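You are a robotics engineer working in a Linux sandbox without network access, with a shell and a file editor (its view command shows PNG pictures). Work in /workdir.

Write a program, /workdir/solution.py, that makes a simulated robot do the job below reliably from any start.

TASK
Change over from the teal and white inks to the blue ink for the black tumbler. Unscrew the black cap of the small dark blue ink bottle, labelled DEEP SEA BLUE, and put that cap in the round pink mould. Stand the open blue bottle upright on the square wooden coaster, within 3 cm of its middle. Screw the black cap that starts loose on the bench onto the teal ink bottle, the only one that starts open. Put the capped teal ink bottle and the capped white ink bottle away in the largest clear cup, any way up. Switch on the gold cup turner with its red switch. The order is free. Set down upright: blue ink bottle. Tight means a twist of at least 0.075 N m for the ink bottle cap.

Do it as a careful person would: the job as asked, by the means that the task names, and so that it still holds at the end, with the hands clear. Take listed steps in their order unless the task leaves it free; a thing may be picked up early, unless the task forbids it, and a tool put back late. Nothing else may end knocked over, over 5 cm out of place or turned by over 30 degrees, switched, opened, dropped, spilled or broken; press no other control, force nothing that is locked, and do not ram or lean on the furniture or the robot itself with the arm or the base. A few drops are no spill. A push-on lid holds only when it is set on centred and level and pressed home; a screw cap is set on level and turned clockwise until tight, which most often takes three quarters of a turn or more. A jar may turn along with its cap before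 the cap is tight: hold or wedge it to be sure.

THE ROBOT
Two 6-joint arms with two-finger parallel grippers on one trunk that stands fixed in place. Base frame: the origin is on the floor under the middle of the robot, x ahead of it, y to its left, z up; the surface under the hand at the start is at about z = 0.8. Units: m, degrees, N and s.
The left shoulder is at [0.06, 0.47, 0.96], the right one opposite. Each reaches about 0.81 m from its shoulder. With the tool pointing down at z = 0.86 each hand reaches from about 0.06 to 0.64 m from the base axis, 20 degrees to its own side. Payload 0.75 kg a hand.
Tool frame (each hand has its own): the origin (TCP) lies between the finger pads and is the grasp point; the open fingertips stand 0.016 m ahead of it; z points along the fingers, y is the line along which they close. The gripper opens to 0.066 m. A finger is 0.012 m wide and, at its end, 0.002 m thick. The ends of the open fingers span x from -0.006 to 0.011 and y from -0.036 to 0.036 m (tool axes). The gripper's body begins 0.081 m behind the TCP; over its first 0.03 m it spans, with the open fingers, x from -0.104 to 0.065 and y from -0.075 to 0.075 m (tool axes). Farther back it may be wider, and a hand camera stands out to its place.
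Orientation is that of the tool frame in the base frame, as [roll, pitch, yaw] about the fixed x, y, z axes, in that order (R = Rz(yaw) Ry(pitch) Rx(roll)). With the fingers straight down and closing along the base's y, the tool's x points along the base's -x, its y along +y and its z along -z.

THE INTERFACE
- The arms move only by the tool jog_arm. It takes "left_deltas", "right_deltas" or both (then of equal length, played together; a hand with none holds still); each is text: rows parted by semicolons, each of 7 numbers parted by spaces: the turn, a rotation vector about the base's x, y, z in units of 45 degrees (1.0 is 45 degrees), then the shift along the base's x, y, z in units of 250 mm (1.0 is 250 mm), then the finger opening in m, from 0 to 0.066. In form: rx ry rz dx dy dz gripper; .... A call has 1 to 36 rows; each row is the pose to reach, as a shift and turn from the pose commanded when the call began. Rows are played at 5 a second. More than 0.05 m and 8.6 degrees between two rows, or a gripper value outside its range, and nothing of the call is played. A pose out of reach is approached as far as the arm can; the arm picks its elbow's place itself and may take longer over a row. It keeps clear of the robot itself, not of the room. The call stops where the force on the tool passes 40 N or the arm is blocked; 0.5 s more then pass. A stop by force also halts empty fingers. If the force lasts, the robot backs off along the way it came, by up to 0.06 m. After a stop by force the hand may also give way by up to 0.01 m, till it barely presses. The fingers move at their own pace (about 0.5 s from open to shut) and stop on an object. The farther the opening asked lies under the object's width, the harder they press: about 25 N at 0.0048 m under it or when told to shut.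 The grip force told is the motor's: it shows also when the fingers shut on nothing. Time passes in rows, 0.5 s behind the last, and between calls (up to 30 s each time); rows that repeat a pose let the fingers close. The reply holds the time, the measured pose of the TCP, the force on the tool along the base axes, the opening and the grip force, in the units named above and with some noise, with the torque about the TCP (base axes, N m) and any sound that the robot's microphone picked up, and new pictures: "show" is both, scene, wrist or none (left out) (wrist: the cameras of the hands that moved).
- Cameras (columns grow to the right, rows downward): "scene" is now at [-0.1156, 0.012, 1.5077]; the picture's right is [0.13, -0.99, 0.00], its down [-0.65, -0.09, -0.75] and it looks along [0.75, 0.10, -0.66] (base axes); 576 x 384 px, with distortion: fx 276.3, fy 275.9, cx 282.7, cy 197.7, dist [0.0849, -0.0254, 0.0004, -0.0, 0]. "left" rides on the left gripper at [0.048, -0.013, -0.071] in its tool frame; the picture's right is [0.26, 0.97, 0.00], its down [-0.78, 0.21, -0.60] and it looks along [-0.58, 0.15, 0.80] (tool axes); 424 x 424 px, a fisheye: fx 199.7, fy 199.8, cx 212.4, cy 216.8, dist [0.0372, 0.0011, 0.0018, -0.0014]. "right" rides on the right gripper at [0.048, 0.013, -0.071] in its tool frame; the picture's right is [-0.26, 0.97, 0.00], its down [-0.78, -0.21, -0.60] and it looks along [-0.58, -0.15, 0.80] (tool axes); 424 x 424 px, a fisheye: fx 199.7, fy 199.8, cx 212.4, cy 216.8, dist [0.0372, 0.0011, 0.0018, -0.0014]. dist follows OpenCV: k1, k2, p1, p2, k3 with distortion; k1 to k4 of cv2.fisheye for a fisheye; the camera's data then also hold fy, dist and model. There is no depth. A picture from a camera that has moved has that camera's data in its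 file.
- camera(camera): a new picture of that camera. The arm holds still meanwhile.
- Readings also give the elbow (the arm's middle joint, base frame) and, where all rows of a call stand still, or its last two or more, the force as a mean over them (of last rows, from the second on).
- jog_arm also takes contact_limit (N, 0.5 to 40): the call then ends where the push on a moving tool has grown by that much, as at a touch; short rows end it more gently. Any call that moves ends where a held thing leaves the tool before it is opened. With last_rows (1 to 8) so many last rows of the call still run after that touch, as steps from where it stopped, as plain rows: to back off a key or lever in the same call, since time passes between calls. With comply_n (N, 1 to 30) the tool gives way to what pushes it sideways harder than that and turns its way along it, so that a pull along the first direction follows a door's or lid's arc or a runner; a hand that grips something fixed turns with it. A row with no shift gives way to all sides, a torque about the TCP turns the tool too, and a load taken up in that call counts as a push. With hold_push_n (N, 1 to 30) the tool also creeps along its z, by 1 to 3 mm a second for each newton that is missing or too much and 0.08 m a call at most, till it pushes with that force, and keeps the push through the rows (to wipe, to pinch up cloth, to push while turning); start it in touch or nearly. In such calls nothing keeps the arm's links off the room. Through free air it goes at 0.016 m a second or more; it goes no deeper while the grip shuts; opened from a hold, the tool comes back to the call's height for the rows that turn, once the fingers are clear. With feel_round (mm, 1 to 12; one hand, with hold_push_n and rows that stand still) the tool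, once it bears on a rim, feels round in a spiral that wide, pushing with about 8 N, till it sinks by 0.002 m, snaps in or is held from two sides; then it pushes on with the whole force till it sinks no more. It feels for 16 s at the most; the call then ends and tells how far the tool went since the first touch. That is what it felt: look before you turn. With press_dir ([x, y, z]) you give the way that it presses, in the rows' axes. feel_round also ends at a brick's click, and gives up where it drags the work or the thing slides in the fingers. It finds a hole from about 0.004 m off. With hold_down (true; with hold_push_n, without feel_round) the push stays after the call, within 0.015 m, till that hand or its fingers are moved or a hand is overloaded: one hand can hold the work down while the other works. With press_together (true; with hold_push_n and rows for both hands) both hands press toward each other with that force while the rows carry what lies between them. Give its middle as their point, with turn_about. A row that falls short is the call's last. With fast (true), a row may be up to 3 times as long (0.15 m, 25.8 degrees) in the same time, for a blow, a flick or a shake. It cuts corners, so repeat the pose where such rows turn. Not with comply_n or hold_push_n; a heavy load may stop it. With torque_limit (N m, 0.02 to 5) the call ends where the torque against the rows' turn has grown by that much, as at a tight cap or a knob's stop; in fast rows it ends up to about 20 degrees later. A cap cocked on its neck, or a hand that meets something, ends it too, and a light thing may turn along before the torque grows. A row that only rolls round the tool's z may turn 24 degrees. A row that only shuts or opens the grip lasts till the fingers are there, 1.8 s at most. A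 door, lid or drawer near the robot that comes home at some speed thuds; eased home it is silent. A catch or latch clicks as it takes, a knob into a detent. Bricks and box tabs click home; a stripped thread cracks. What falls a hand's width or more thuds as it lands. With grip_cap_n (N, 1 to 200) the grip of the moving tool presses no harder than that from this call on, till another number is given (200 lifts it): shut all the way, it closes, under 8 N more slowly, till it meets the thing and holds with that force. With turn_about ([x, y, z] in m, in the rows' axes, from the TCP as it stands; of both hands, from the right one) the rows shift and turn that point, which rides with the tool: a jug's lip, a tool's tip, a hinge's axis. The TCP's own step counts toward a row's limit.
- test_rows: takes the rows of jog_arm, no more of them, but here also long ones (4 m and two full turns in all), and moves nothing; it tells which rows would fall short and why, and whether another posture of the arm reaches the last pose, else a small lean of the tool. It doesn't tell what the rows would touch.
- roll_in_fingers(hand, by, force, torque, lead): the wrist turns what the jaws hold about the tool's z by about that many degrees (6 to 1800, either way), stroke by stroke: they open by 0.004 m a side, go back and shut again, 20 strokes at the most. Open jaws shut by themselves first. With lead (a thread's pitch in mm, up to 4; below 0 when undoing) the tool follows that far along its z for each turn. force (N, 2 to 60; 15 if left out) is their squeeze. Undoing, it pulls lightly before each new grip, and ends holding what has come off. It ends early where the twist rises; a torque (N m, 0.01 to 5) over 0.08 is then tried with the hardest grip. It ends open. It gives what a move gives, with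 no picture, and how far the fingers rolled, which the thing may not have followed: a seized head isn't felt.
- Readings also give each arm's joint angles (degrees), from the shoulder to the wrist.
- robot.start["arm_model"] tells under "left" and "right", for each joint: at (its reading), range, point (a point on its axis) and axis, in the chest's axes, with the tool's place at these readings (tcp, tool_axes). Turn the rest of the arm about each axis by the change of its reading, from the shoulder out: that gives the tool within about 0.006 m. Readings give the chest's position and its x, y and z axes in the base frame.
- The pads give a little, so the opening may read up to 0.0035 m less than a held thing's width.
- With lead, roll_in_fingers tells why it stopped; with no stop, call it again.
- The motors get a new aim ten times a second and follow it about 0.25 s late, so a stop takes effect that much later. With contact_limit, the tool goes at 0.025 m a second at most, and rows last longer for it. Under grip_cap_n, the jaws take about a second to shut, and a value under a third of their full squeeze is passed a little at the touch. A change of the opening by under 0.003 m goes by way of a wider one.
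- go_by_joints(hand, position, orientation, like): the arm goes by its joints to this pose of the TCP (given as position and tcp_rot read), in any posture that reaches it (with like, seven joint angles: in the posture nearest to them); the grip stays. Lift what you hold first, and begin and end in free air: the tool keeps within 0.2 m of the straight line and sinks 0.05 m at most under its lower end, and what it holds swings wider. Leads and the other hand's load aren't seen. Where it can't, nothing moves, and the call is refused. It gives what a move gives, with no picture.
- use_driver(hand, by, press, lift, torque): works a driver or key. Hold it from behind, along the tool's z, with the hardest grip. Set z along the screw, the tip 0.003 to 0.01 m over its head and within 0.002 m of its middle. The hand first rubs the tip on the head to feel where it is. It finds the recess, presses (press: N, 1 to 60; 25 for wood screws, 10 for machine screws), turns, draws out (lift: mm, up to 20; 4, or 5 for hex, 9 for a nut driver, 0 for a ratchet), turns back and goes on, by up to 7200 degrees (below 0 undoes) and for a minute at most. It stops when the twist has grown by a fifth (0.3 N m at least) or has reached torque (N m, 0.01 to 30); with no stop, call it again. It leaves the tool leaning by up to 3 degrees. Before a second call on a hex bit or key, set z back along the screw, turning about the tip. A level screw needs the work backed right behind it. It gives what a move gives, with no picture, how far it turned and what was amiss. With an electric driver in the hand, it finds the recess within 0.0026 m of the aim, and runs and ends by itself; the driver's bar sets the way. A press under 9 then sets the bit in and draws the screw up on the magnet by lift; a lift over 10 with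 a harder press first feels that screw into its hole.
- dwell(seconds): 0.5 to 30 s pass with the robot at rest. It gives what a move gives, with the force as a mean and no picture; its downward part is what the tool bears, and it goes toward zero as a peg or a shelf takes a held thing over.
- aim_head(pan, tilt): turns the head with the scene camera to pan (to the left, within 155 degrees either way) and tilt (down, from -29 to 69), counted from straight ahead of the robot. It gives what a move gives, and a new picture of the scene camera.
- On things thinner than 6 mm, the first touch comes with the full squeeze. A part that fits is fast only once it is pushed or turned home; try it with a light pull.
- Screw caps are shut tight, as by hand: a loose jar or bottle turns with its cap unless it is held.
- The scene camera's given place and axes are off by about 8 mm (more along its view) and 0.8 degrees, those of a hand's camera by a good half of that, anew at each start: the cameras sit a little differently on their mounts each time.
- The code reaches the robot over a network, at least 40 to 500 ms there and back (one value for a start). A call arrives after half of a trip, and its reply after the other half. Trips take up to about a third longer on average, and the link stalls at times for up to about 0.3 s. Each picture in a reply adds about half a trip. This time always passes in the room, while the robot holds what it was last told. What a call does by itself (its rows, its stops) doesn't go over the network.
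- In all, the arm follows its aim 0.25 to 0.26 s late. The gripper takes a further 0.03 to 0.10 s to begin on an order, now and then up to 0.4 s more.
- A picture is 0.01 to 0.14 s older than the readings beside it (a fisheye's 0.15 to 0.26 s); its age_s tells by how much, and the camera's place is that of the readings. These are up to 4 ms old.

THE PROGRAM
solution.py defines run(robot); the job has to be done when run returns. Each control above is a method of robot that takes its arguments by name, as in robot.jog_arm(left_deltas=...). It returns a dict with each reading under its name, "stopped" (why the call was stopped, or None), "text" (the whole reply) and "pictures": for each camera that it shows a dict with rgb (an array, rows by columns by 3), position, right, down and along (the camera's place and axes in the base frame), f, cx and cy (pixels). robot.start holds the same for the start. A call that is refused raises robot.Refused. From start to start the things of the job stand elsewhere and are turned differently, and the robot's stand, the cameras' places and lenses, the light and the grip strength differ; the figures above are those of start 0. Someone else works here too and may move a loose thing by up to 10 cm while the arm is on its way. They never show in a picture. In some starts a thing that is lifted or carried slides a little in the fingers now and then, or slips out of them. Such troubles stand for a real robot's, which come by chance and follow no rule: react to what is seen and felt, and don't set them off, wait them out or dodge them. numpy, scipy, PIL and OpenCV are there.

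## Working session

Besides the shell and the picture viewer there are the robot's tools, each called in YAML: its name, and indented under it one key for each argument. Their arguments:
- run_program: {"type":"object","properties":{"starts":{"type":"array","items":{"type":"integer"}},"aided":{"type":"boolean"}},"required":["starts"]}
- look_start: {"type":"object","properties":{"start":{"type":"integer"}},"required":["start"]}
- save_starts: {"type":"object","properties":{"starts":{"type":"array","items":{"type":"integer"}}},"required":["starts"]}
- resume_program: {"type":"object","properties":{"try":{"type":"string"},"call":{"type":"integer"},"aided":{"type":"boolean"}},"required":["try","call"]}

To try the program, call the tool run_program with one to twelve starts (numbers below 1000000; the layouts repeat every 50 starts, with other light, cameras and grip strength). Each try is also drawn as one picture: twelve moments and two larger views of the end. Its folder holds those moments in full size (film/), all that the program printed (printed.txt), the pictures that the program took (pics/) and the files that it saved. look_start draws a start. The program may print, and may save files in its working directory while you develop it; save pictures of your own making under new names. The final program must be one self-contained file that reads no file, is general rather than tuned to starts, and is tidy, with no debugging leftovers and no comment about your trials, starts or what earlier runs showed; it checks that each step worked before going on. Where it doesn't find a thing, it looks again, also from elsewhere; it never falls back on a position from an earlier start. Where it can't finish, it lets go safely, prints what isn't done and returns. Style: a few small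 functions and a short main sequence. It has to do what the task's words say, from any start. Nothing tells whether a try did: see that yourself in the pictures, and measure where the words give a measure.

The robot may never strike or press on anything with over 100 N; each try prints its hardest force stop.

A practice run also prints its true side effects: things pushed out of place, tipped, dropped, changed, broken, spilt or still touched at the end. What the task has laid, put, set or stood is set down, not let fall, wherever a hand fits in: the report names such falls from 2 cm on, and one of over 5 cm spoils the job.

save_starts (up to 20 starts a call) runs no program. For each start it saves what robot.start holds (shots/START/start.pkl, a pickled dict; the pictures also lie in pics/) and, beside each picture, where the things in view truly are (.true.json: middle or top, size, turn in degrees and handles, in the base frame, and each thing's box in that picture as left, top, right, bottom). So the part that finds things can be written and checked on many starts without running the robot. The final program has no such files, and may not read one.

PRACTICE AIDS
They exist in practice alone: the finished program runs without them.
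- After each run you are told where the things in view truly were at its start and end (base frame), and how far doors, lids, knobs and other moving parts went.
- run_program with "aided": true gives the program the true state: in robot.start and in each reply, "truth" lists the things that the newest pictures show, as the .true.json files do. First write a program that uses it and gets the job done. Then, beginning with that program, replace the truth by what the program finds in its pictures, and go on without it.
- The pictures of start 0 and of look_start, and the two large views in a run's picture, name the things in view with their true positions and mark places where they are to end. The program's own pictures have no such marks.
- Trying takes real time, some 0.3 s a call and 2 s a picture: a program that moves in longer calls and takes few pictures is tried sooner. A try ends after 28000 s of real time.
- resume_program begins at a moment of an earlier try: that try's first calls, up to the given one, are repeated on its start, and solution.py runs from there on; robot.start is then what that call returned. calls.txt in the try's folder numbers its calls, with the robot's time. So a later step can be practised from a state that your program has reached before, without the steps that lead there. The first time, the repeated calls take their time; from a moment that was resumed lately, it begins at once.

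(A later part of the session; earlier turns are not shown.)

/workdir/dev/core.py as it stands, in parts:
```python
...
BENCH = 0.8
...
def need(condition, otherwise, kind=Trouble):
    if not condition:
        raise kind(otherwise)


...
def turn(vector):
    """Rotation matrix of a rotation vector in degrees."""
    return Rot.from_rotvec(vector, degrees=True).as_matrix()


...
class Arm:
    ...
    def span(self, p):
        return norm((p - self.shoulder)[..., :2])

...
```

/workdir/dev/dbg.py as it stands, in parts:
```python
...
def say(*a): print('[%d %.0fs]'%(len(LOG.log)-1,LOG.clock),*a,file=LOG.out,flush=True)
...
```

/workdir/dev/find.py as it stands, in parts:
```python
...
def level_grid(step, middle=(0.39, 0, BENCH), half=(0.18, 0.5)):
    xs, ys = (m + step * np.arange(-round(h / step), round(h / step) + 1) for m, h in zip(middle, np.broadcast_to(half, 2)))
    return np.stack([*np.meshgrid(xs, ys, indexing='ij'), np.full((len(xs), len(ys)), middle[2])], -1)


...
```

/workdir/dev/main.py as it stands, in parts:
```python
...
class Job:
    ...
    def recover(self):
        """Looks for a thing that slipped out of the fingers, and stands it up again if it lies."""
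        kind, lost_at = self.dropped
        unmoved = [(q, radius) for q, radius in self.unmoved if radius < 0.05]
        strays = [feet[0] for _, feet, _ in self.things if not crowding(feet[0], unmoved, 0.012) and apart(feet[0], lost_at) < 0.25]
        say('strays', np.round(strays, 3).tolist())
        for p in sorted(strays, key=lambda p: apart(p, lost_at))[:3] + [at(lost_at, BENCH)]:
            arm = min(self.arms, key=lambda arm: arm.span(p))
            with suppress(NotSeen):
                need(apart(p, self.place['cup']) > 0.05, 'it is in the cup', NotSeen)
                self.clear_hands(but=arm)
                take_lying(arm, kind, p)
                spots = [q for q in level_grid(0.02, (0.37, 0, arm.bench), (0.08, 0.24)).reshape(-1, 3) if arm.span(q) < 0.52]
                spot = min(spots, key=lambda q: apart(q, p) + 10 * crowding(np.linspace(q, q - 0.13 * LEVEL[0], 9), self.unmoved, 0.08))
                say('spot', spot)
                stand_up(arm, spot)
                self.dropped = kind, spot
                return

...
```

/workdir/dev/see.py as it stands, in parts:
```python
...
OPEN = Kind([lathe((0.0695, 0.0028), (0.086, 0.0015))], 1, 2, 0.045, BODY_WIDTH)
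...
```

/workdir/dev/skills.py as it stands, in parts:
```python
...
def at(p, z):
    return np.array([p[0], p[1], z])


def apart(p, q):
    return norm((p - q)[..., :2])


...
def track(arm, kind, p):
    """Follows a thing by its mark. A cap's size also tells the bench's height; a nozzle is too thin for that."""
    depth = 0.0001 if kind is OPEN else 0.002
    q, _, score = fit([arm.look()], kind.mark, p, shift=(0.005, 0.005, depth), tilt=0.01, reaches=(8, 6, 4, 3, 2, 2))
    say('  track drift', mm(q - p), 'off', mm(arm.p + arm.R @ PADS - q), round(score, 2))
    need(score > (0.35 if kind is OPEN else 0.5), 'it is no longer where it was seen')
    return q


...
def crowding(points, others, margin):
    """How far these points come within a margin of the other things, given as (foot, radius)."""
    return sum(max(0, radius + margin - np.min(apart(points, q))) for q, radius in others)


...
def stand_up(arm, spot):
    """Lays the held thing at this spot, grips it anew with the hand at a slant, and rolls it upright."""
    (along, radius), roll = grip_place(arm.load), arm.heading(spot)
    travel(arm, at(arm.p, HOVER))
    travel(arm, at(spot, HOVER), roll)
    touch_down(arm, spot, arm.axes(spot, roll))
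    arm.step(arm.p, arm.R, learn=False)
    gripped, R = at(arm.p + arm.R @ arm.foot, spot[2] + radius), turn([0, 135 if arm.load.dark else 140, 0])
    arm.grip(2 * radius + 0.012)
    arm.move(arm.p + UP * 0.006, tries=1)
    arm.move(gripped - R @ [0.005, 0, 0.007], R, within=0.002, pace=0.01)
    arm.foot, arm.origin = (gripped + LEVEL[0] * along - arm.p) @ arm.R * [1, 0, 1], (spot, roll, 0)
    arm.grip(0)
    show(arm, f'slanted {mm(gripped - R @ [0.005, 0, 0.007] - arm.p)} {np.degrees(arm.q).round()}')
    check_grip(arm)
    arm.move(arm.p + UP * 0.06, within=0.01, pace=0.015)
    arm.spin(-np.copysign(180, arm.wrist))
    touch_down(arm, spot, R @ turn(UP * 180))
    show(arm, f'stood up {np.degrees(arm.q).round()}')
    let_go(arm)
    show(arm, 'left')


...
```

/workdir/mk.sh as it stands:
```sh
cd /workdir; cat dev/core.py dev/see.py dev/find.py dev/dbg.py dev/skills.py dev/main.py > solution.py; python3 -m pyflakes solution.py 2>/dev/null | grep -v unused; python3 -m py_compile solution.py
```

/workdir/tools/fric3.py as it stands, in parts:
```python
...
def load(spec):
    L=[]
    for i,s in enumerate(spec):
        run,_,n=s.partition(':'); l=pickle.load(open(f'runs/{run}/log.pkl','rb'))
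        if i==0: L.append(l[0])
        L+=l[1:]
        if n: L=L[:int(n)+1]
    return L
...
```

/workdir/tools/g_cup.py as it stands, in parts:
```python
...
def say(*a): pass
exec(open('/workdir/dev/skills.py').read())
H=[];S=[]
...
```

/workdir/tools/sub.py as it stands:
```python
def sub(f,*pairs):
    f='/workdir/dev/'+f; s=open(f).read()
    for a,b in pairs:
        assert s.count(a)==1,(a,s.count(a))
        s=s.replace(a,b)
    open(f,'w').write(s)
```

```bash
cd /workdir && for s in 1 5 7 11; do echo "#### $s"; grep -E "TROUBLE|strays|lying|spot|slanted|stood|left \||RETAKEN|taken|then .*(cap|ink|blue|white)" runs/031_start$s/debug.txt | cut -c1-200 | awk '!(/TROUBLE it was not found/ && prev ~ /not found/){print} {prev=$0}' | head -48; done
```

```text
#### 1
[26 33s] taken | tcp [0.317 0.125 0.821] roll -129 w 0.0209 Fz -0.4 Mz 0.01 | cap [0.32, 0.13, 0.817] tilt 1
[33 47s] TROUBLE test drop
[62 85s] taken | tcp [0.433 0.064 0.822] roll -160 w 0.0203 Fz 0.6 Mz -0.02 | cap [0.436, 0.069, 0.818] tilt 0
[62 85s] RETAKEN! cap
[93 129s] taken | tcp [ 0.303 -0.108  0.873] roll 129 w 0.0206 Fz 0.2 Mz -0.02 | blue  [0.299, -0.1, 0.843] tilt 1 yaw -90 cap [0, 0, 30] tilt 1 rel 0
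[101 144s] TROUBLE test drop
[125 183s] TROUBLE it was not found
[126 183s] then | tcp [0.289 0.252 0.93 ] roll -0 w 0.066 Fz -1.9 Mz 0.06 | white [0.3, 0.25, 0.843] tilt 0 yaw -90 cap [0, 0, 30] tilt 0 rel 0
[132 190s] strays [[0.374, -0.022, 0.8]]
[137 202s] lying [0.4083 0.0321 0.7976] 55 roll -170 0.94 0.6
[141 211s] lying [0.4119 0.045  0.7993] 32 roll -156 0.58 0.42
[145 219s] lying [ 0.3882 -0.0346  0.7982] 28 roll -155 0.9 0.76
[149 228s] lying [ 0.4048 -0.0302  0.7956] 27 roll -155 0.94 0.88
[152 232s] lying [ 0.4053 -0.0317  0.7961] 27 roll -155 0.95 0.89
[167 248s] taken | tcp [ 0.402 -0.03   0.817] roll -155 w 0.0251 Fz -0.1 Mz -0.03 | blue  [0.411, -0.021, 0.814] tilt 91 yaw 111 cap [28, 11, -1] tilt 91 rel 0
[167 248s] spot [ 0.29   -0.1     0.7966]
[182 278s] slanted [-0.2 -1.6 -3.9] [ 77.  28. 113. -66.  49. 127.] | tcp [ 0.29  -0.097  0.823] roll 58 w 0.0262 Fz 9.3 Mz 0.01 | blue  [0.279, -0.095, 0.814] tilt 92 yaw -93 cap [-30, 2, -1] tilt 92
[187 287s] stood up [ 78.  24. 114. -62.  52. -57.] | tcp [ 0.28  -0.102  0.844] roll -121 w 0.0262 Fz 9.5 Mz -0.09 | blue  [0.279, -0.101, 0.844] tilt 6 yaw 74 cap [3, -3, 30] tilt 6 rel 0
[195 300s] left | tcp [ 0.277 -0.106  0.926] roll -123 w 0.0391 Fz 1.6 Mz 0.0 | blue  [0.276, -0.098, 0.843] tilt 0 yaw 75 cap [0, 0, 30] tilt 0 rel 0
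[223 340s] taken | tcp [ 0.279 -0.104  0.874] roll 130 w 0.0205 Fz -0.3 Mz -0.01 | blue  [0.275, -0.097, 0.843] tilt 0 yaw 75 cap [0, 0, 30] tilt 0 rel 0
[223 340s] RETAKEN! dark
[249 378s] taken | tcp [0.296 0.243 0.877] roll 90 w 0.0203 Fz 1.1 Mz 0.0 | white [0.3, 0.25, 0.843] tilt 0 yaw -90 cap [0, 0, 30] tilt 0 rel 0
[256 391s] TROUBLE test drop
[257 391s] then | tcp [0.346 0.265 0.911] roll -82 w 0.0001 Fz -2.7 Mz -0.01 | white [0.37, 0.248, 0.814] tilt 91 yaw 54 cap [-25, 17, -1] tilt 91 rel 0
[282 432s] TROUBLE it was not found
[283 432s] then | tcp [0.302 0.242 0.93 ] roll -0 w 0.0659 Fz 2.4 Mz -0.01 | cap [0.345, 0.265, 0.813] tilt 91
[289 439s] strays [[0.34, 0.263, 0.8], [0.363, 0.238, 0.8], [0.492, 0.386, 0.8]]
[293 447s] lying [0.3764 0.2295 0.8004] 147 roll -4 1.0 0.97
[296 454s] lying [0.3751 0.2292 0.8001] 147 roll -4 0.93 0.85
[298 456s] lying [0.3753 0.2289 0.7998] 147 roll -4 0.96 0.86
[313 472s] taken | tcp [0.376 0.233 0.819] roll -4 w 0.0254 Fz 3.3 Mz -0.08 | white [0.369, 0.246, 0.813] tilt 92 yaw 53 cap [-24, 18, 0] tilt 92 rel 0
[313 472s] spot [0.33   0.24   0.7978]
[326 496s] slanted [-1.   0.7  0.7] [ 61.  16. 139. -91.  38. 143.] | tcp [0.331 0.238 0.82 ] roll -41 w 0.0269 Fz 0.1 Mz -0.05 | white [0.327, 0.236, 0.814] tilt 91 yaw 86 cap [-30, 1, -1] tilt 91 re
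[331 504s] stood up [ 62.  10. 140. -84.  39. -44.] | tcp [0.321 0.24  0.841] roll 139 w 0.0267 Fz 4.0 Mz 0.1 | white [0.343, 0.235, 0.864] tilt 6 yaw -49 cap [-3, -1, 29] tilt 6 rel 0
[338 516s] left | tcp [0.322 0.244 0.928] roll 141 w 0.0397 Fz 3.0 Mz 0.0 |
[361 557s] TROUBLE it was not found
[363 557s] then | tcp [ 0.281 -0.103  0.93 ] roll -0 w 0.0654 Fz -0.4 Mz -0.04 | blue  [0.275, -0.097, 0.843] tilt 0 yaw 75 cap [0, 0, 30] tilt 0 rel 0
[368 564s] strays [[0.398, 0.271, 0.8]]
[372 572s] lying [0.3806 0.2368 0.7986] 30 roll 114 0.97 0.81
[376 581s] lying [0.3786 0.2379 0.7979] 29 roll 115 0.97 0.89
[378 583s] lying [0.379  0.2378 0.7976] 30 roll 114 0.98 0.9
[399 605s] taken | tcp [0.378 0.244 0.818] roll 114 w 0.0253 Fz 2.6 Mz -0.01 | white [0.391, 0.254, 0.813] tilt 91 yaw -62 cap [26, 14, 0] tilt 91 rel 0
[399 605s] spot [0.35   0.14   0.7992]
[413 633s] slanted [-0.   0.6  0.4] [ 66.  26. 118. -74.  42. 126.] | tcp [0.349 0.137 0.821] roll -49 w 0.0266 Fz 0.1 Mz 0.15 | white [0.345, 0.137, 0.814] tilt 91 yaw 88 cap [-30, 1, -1] tilt 91 rel
[418 642s] stood up [ 67.  23. 119. -71.  43. -56.] | tcp [0.34  0.142 0.832] roll 130 w 0.0266 Fz 5.2 Mz 0.32 | white [0.361, 0.139, 0.853] tilt 5 yaw -84 cap [-2, -1, 30] tilt 5 rel 0
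[425 654s] left | tcp [0.338 0.144 0.928] roll 133 w 0.0396 Fz -3.3 Mz 0.06 | white [0.364, 0.142, 0.843] tilt 0 yaw -85 cap [0, 0, 30] tilt 0 rel 0
[448 686s] taken | tcp [0.36  0.135 0.877] roll 90 w 0.021 Fz -0.4 Mz 0.03 | white [0.364, 0.142, 0.843] tilt 0 yaw -85 cap [0, 0, 30] tilt 0 rel 0
[448 686s] RETAKEN! white
#### 5
[28 38s] taken | tcp [0.32  0.083 0.821] roll -160 w 0.0208 Fz 0.7 Mz -0.02 | cap [0.32, 0.079, 0.817] tilt 0
[35 54s] TROUBLE test drop
[57 88s] TROUBLE it is no longer where it was seen
[58 88s] then | tcp [ 0.339 -0.009  0.854] roll 0 w 0.0368 Fz -1.6 Mz 0.0 | cap [0.352, -0.011, 0.809] tilt 105
[79 122s] TROUBLE it is no longer where it was seen
[80 122s] then | tcp [ 0.339 -0.011  0.859] roll -0 w 0.037 Fz 1.1 Mz 0.04 | cap [0.352, -0.011, 0.809] tilt 105
[100 155s] TROUBLE it is no longer where it was seen
[101 155s] then | tcp [ 0.34  -0.007  0.854] roll -0 w 0.0371 Fz -1.0 Mz 0.02 | cap [0.352, -0.011, 0.809] tilt 105
[121 187s] TROUBLE it is no longer where it was seen
[122 187s] then | tcp [ 0.336 -0.009  0.854] roll 0 w 0.037 Fz -1.1 Mz 0.02 | cap [0.352, -0.011, 0.809] tilt 105
[143 221s] TROUBLE it is no longer where it was seen
[144 221s] then | tcp [ 0.342 -0.01   0.854] roll 1 w 0.037 Fz -0.6 Mz 0.0 | cap [0.352, -0.011, 0.809] tilt 105
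[164 254s] TROUBLE it is no longer where it was seen
[165 254s] then | tcp [ 0.342 -0.012  0.856] roll 0 w 0.0371 Fz 1.6 Mz 0.03 | cap [0.352, -0.011, 0.809] tilt 105
[189 286s] taken | tcp [ 0.298 -0.151  0.875] roll 130 w 0.0208 Fz 0.7 Mz 0.04 | blue  [0.3, -0.15, 0.843] tilt 0 yaw -90 cap [0, 0, 30] tilt 0 rel 0
[196 301s] TROUBLE test drop
[222 342s] TROUBLE it was not found
[229 351s] strays [[0.43, -0.14, 0.8]]
[233 360s] lying [ 0.4972 -0.1933  0.8011] 28 roll -170 0.62 0.44
[236 368s] lying [ 0.3764 -0.1441  0.8011] 17 roll -151 0.69 0.48
[258 409s] TROUBLE it was not found
[265 417s] strays [[0.435, -0.139, 0.8], [0.294, -0.38, 0.8]]
[270 427s] lying [ 0.5091 -0.1573  0.8011] 311 roll -96 0.6 0.43
[273 435s] lying [ 0.3578 -0.4228  0.8011] 291 roll -102 0.6 0.41
[276 443s] lying [ 0.3804 -0.1516  0.8011] 32 roll -167 0.68 0.4
[297 484s] TROUBLE it was not found
[304 492s] strays [[0.431, -0.139, 0.8]]
[308 501s] lying [ 0.5026 -0.1577  0.8012] 313 roll -98 0.61 0.39
[311 508s] lying [ 0.3834 -0.1567  0.8012] 43 roll -170 0.71 0.4
[333 549s] TROUBLE it was not found
[340 557s] strays [[0.435, -0.139, 0.8]]
[344 566s] lying [ 0.5055 -0.1584  0.8012] 312 roll -98 0.62 0.39
[347 574s] lying [ 0.3825 -0.155   0.801 ] 30 roll -165 0.7 0.38
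[368 613s] TROUBLE it was not found
[375 621s] strays [[0.432, -0.138, 0.8]]
[379 630s] lying [ 0.5038 -0.1555  0.8011] 312 roll -97 0.6 0.43
[382 637s] lying [ 0.3834 -0.1577  0.8015] 43 roll -170 0.66 0.41
[406 680s] TROUBLE it was not found
[431 712s] taken | tcp [0.297 0.201 0.874] roll 70 w 0.0204 Fz 1.3 Mz -0.05 | white [0.3, 0.2, 0.843] tilt 1 yaw -90 cap [-1, 0, 30] tilt 1 rel 0
[438 726s] TROUBLE test drop
[463 767s] TROUBLE it was not found
[470 775s] strays [[0.52, 0.328, 0.8]]
[474 783s] lying [0.5775 0.3778 0.8009] 72 roll 98 0.59 0.38
[477 792s] lying [0.3877 0.2317 0.801 ] 44 roll 100 0.61 0.4
[500 840s] TROUBLE it was not found
[507 847s] strays []
[511 855s] lying [0.3896 0.2363 0.801 ] 45 roll 99 0.58 0.37
[533 900s] TROUBLE it was not found
#### 7
[26 33s] taken | tcp [0.37  0.131 0.818] roll -160 w 0.0207 Fz 0.0 Mz 0.02 | cap [0.37, 0.13, 0.817] tilt 0
[33 48s] TROUBLE test drop
[34 48s] then | tcp [0.416 0.136 0.89 ] roll 95 w 0.0001 Fz 0.4 Mz -0.03 | cap [0.399, 0.171, 0.809] tilt 105
[55 80s] TROUBLE it was not found
[62 87s] strays [[0.415, 0.298, 0.8], [0.493, 0.082, 0.8], [0.408, -0.085, 0.8]]
[67 98s] lying [ 0.5019 -0.0186  0.8004] 237 roll -105 0.55 0.44
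[70 106s] lying [0.3394 0.2283 0.8   ] 271 roll -132 0.58 0.42
[78 124s] lying [ 0.3898 -0.011   0.8001] 133 roll 101 0.58 0.45
[86 142s] lying [0.3983 0.1616 0.8013] 99 roll 39 0.94 0.97
[90 150s] lying [0.3995 0.1629 0.7998] 98 roll 40 0.78 0.72
[92 152s] lying [0.3995 0.1629 0.7999] 98 roll 40 0.78 0.73
[107 169s] taken | tcp [0.401 0.16  0.817] roll 40 w 0.0188 Fz 1.1 Mz -0.03 | cap [0.399, 0.17, 0.811] tilt 106
[107 169s] spot [0.39   0.08   0.7993]
[121 196s] slanted [ 0.2  0.8 -0.8] [ 63.  34.  98. -57.  43. 105.] | tcp [0.389 0.08  0.819] roll -50 w 0.0204 Fz 1.2 Mz -0.21 | cap [0.381, 0.078, 0.811] tilt 102
[126 206s] stood up [ 64.  35.  99. -60.  43. -71.] | tcp [0.384 0.078 0.815] roll 129 w 0.0204 Fz 12.6 Mz -0.26 | cap [0.392, 0.078, 0.82] tilt 20
[132 217s] left | tcp [0.384 0.077 0.93 ] roll 129 w 0.0337 Fz -1.0 Mz 0.03 | cap [0.382, 0.078, 0.817] tilt 0
[158 255s] taken | tcp [0.383 0.08  0.821] roll -150 w 0.0206 Fz 0.4 Mz 0.03 | cap [0.384, 0.078, 0.818] tilt 1
[158 255s] RETAKEN! cap
[188 300s] taken | tcp [ 0.35  -0.104  0.876] roll 130 w 0.0209 Fz -0.1 Mz 0.01 | blue  [0.35, -0.1, 0.843] tilt 0 yaw -90 cap [1, 0, 30] tilt 0 rel 0
[194 312s] TROUBLE test drop
[216 343s] TROUBLE it was not found
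[223 351s] strays [[0.496, 0.086, 0.8]]
[227 360s] lying [0.4663 0.0374 0.7999] 227 roll -93 0.63 0.54
[235 380s] lying [ 0.4021 -0.0269  0.8006] 46 roll -170 0.85 0.71
[239 390s] lying [ 0.4105 -0.0238  0.798 ] 46 roll -170 0.96 0.92
[242 394s] lying [ 0.411  -0.0242  0.7981] 46 roll -170 0.95 0.91
[257 410s] taken | tcp [ 0.413 -0.026  0.818] roll -170 w 0.0258 Fz 4.8 Mz -0.01 | blue  [0.422, -0.015, 0.814] tilt 91 yaw -46 cap [22, 21, -1] tilt 91 rel 0
[257 410s] spot [ 0.33   -0.1     0.7988]
[270 437s] slanted [-1.  -1.4 -1.1] [ 71.  30. 110. -67.  46. 123.] | tcp [ 0.331 -0.097  0.822] roll 54 w 0.0264 Fz 0.5 Mz -0.19 | blue  [0.323, -0.086, 0.814] tilt 91 yaw 91 cap [-30, -1, -1] tilt 9
[275 446s] stood up [ 72.  26. 111. -65.  48. -60.] | tcp [ 0.321 -0.099  0.84 ] roll -125 w 0.0264 Fz 6.3 Mz -0.22 | blue  [0.327, -0.088, 0.846] tilt 2 yaw -65 cap [-1, -1, 30] tilt 2 rel 0
[283 460s] left | tcp [ 0.318 -0.106  0.927] roll -128 w 0.0391 Fz -0.5 Mz 0.05 | blue  [0.328, -0.088, 0.843] tilt 0 yaw -65 cap [-1, 0, 30] tilt 0 rel 0
[311 500s] taken | tcp [ 0.328 -0.092  0.877] roll 130 w 0.0205 Fz 0.2 Mz 0.04 | blue  [0.328, -0.088, 0.843] tilt 0 yaw -65 cap [0, 0, 30] tilt 0 rel 0
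[311 500s] RETAKEN! dark
[340 542s] taken | tcp [0.349 0.25  0.874] roll 90 w 0.0201 Fz 1.0 Mz 0.06 | white [0.35, 0.25, 0.843] tilt 0 yaw -90 cap [0, 0, 30] tilt 0 rel 0
[347 556s] TROUBLE test drop
[375 599s] TROUBLE it was not found
[376 599s] then | tcp [0.267 0.296 0.93 ] roll 90 w 0.0659 Fz -2.5 Mz 0.07 | white [0.312, 0.282, 0.814] tilt 91 yaw -126 cap [-25, 17, -1] tilt 91 rel 0
[382 607s] strays [[0.312, 0.315, 0.8]]
[386 614s] lying [0.3202 0.2763 0.7979] 147 roll -4 0.99 0.95
[390 622s] lying [0.3192 0.2766 0.7987] 147 roll -4 0.96 0.92
[392 624s] lying [0.3192 0.2767 0.7987] 147 roll -4 0.98 0.91
[407 641s] taken | tcp [0.322 0.276 0.817] roll -4 w 0.0253 Fz 0.7 Mz -0.04 | white [0.312, 0.282, 0.814] tilt 91 yaw -126 cap [-25, 16, -1] tilt 91 rel 0
[407 641s] spot [0.31   0.24   0.7996]
[420 665s] slanted [ 0.5  1.  -0.4] [ 65.  14. 141. -88.  40. 144.] | tcp [0.309 0.237 0.822] roll -43 w 0.0266 Fz -0.7 Mz 0.14 | white [0.301, 0.236, 0.814] tilt 92 yaw -95 cap [-30, 2, -1] tilt 92 r
[425 674s] stood up [ 67.   9. 142. -81.  41. -43.] | tcp [0.301 0.239 0.843] roll 136 w 0.0266 Fz 5.6 Mz 0.19 | white [0.308, 0.238, 0.849] tilt 3 yaw 143 cap [1, -2, 30] tilt 3 rel 0
[433 688s] left | tcp [0.299 0.243 0.93 ] roll 138 w 0.0396 Fz 1.2 Mz 0.0 | white [0.306, 0.24, 0.843] tilt 0 yaw 143 cap [0, 0, 30] tilt 0 rel 0
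[460 726s] taken | tcp [0.305 0.24  0.875] roll 90 w 0.0207 Fz -0.8 Mz 0.04 | white [0.306, 0.24, 0.843] tilt 1 yaw 143 cap [0, 0, 30] tilt 1 rel 0
[460 726s] RETAKEN! white
#### 11
[23 31s] taken | tcp [0.321 0.138 0.818] roll -160 w 0.0213 Fz 0.5 Mz 0.01 | cap [0.321, 0.13, 0.818] tilt 4
[30 46s] TROUBLE test drop
[59 95s] TROUBLE it was not found
[61 95s] then | tcp [ 0.269 -0.076  0.923] roll -0 w 0.0659 Fz 2.1 Mz -0.01 | blue  [0.3, -0.1, 0.843] tilt 0 yaw -90 cap [0, 0, 30] tilt 0 rel 0
[67 105s] strays [[0.324, 0.268, 0.8], [0.325, -0.1, 0.8]]
[71 113s] lying [0.3246 0.1809 0.801 ] 242 roll -110 0.6 0.44
[78 129s] lying [ 0.2926 -0.0278  0.8001] 141 roll 102 0.55 0.46
[86 148s] lying [0.3586 0.0804 0.7997] 295 roll -167 0.89 0.76
[90 158s] lying [0.3602 0.074  0.7995] 298 roll -170 0.88 0.71
[92 160s] lying [0.3599 0.075  0.799 ] 298 roll -170 0.91 0.64
[107 177s] taken | tcp [0.365 0.079 0.818] roll -169 w 0.0207 Fz 2.0 Mz -0.03 | cap [0.369, 0.062, 0.809] tilt 105
[107 177s] spot [0.29   0.14   0.7979]
[120 203s] slanted [-0.1  1.4 -1.8] [ 73.  23. 121. -64.  43. 125.] | tcp [0.292 0.136 0.819] roll -55 w 0.0209 Fz 1.1 Mz 0.25 | cap [0.279, 0.122, 0.81] tilt 105
[125 212s] stood up [ 74.  20. 122. -62.  44. -56.] | tcp [0.282 0.139 0.83 ] roll 123 w 0.0209 Fz 5.6 Mz 0.29 | cap [0.279, 0.124, 0.831] tilt 25
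[133 225s] left | tcp [0.279 0.146 0.928] roll 127 w 0.0339 Fz 0.4 Mz -0.01 | cap [0.267, 0.126, 0.817] tilt 0
[158 264s] taken | tcp [0.268 0.133 0.821] roll -161 w 0.0211 Fz 1.3 Mz -0.01 | cap [0.267, 0.125, 0.817] tilt 3
[158 264s] RETAKEN! cap
[185 306s] taken | tcp [ 0.298 -0.097  0.877] roll 130 w 0.0206 Fz -0.7 Mz 0.0 | blue  [0.3, -0.1, 0.843] tilt 0 yaw -90 cap [0, 0, 30] tilt 0 rel 0
[192 321s] TROUBLE test drop
[194 321s] then | tcp [ 0.324 -0.078  0.931] roll -129 w 0.0 Fz -2.3 Mz 0.01 | blue  [0.314, -0.094, 0.814] tilt 91 yaw 143 cap [-18, -24, -1] tilt 91 rel 0
[218 363s] TROUBLE it was not found
[225 372s] strays [[0.27, 0.004, 0.8]]
[229 382s] lying [ 0.3158 -0.0671  0.7999] 237 roll -121 0.88 0.84
[233 391s] lying [ 0.3154 -0.0775  0.7981] 235 roll -120 0.92 0.91
[237 397s] lying [ 0.3156 -0.0775  0.798 ] 235 roll -120 0.9 0.88
[256 418s] taken | tcp [ 0.323 -0.076  0.821] roll -120 w 0.0262 Fz 2.0 Mz 0.0 | blue  [0.314, -0.094, 0.814] tilt 91 yaw 142
[256 418s] spot [0.29   0.04   0.8001]
[270 445s] slanted [ 0.8 -0.  -0.2] [ 78.  35.  98. -59.  54. 118.] | tcp [0.291 0.039 0.823] roll -62 w 0.0262 Fz -0.2 Mz -0.04 | blue  [0.278, 0.025, 0.814] tilt 91 yaw 83 cap [-29, 2, -1] tilt 91 r
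[275 454s] stood up [ 79.  33.  98. -57.  56. -64.] | tcp [0.282 0.04  0.842] roll 117 w 0.0262 Fz 4.5 Mz 0.22 | blue  [0.281, 0.024, 0.844] tilt 1 yaw -52 cap [0, 0, 30] tilt 1 rel 0
[282 466s] left | tcp [0.281 0.047 0.925] roll 120 w 0.0393 Fz 3.1 Mz -0.02 | blue  [0.282, 0.025, 0.843] tilt 0 yaw -51 cap [0, 0, 30] tilt 0 rel 0
[304 499s] taken | tcp [0.28  0.029 0.878] roll 140 w 0.021 Fz 2.0 Mz 0.0 | blue  [0.282, 0.025, 0.843] tilt 0 yaw -51 cap [1, 0, 30] tilt 0 rel 0
[304 499s] RETAKEN! dark
[335 544s] taken | tcp [0.3   0.252 0.876] roll 90 w 0.0209 Fz -0.2 Mz -0.03 | white [0.301, 0.249, 0.843] tilt 1 yaw -90 cap [0, 0, 30] tilt 1 rel 0
[342 558s] TROUBLE test drop
[343 558s] then | tcp [0.345 0.276 0.924] roll -114 w 0.0 Fz -1.7 Mz -0.04 | white [0.339, 0.296, 0.814] tilt 91 yaw 31 cap [-18, 24, -1] tilt 91 rel 0
[367 595s] TROUBLE it was not found
[374 603s] strays [[0.255, 0.125, 0.8], [0.302, 0.031, 0.8]]
[378 612s] lying [0.2899 0.1415 0.8006] 188 roll -63 0.62 0.43
[381 620s] lying [0.2559 0.1019 0.7998] 89 roll 29 0.65 0.45
[401 656s] TROUBLE it was not found
[408 664s] strays [[0.304, 0.032, 0.8], [0.257, 0.126, 0.8]]
[412 673s] lying [0.3412 0.1141 0.8008] 26 roll 102 0.62 0.41
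[415 680s] lying [0.2581 0.1021 0.7997] 93 roll 25 0.64 0.45
[435 715s] TROUBLE it was not found
[442 723s] strays [[0.257, 0.126, 0.8], [0.303, 0.032, 0.8]]
[446 731s] lying [0.2894 0.1429 0.8007] 191 roll -66 0.61 0.44
[449 740s] lying [0.2565 0.1015 0.8001] 90 roll 28 0.64 0.43
[469 776s] TROUBLE it was not found
```

```bash
cd /workdir/tools && python3 - <<'E'
from sub import sub
sub('skills.py',("turn([0, 135 if arm.load.dark else 140, 0])","turn([0, 139, 0])"),
("need(score > (0.35 if kind is OPEN else 0.5), 'it is no longer where it was seen')","need(score > (0.35 if kind is OPEN else 0.5), 'it is no longer where it was seen', NotSeen)"))
sub('main.py',("""        strays = [feet[0] for _, feet, _ in self.things if not crowding(feet[0], unmoved, 0.012) and apart(feet[0], lost_at) < 0.25]
        say('strays', np.round(strays, 3).tolist())
        for p in sorted(strays, key=lambda p: apart(p, lost_at))[:3] + [at(lost_at, BENCH)]:
            arm = min(self.arms, key=lambda arm: arm.span(p))
            with suppress(NotSeen):
                need(apart(p, self.place['cup']) > 0.05, 'it is in the cup', NotSeen)
""","""        strays = [feet[0] for _, feet, _ in self.things if not crowding(feet[0], unmoved, 0.012)]
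        say('strays', np.round(strays, 3).tolist())
        around = [p for p in level_grid(0.1, at(lost_at, BENCH), 0.1).reshape(-1, 3) if 0.18 < p[0] < 0.52]
        for p in sorted(strays + around, key=lambda p: apart(p, lost_at))[:7]:
            arm = min(self.arms, key=lambda arm: arm.span(p))
            with suppress(NotSeen):
"""))
E
cd /workdir; grep -n "self.dropped\|lost" dev/main.py
```

```text
13:        self.dropped, self.unmoved, self.loose_cap = None, [], []
23:                self.dropped, arm.load = (arm.load, arm.p), None
86:        kind, lost_at = self.dropped
90:        around = [p for p in level_grid(0.1, at(lost_at, BENCH), 0.1).reshape(-1, 3) if 0.18 < p[0] < 0.52]
91:        for p in sorted(strays + around, key=lambda p: apart(p, lost_at))[:7]:
100:                self.dropped = kind, spot
196:        lost = False
202:                if lost and self.dropped:
206:                self.dropped = None
210:                lost = isinstance(trouble, NotSeen)
223:        self.dropped = None
```

```bash
cd /workdir && sh mk.sh; tail -3 solution.py
```

```text
            say('NOT DONE!', step.__name__)
        job.rest()
    robot.dump()
```

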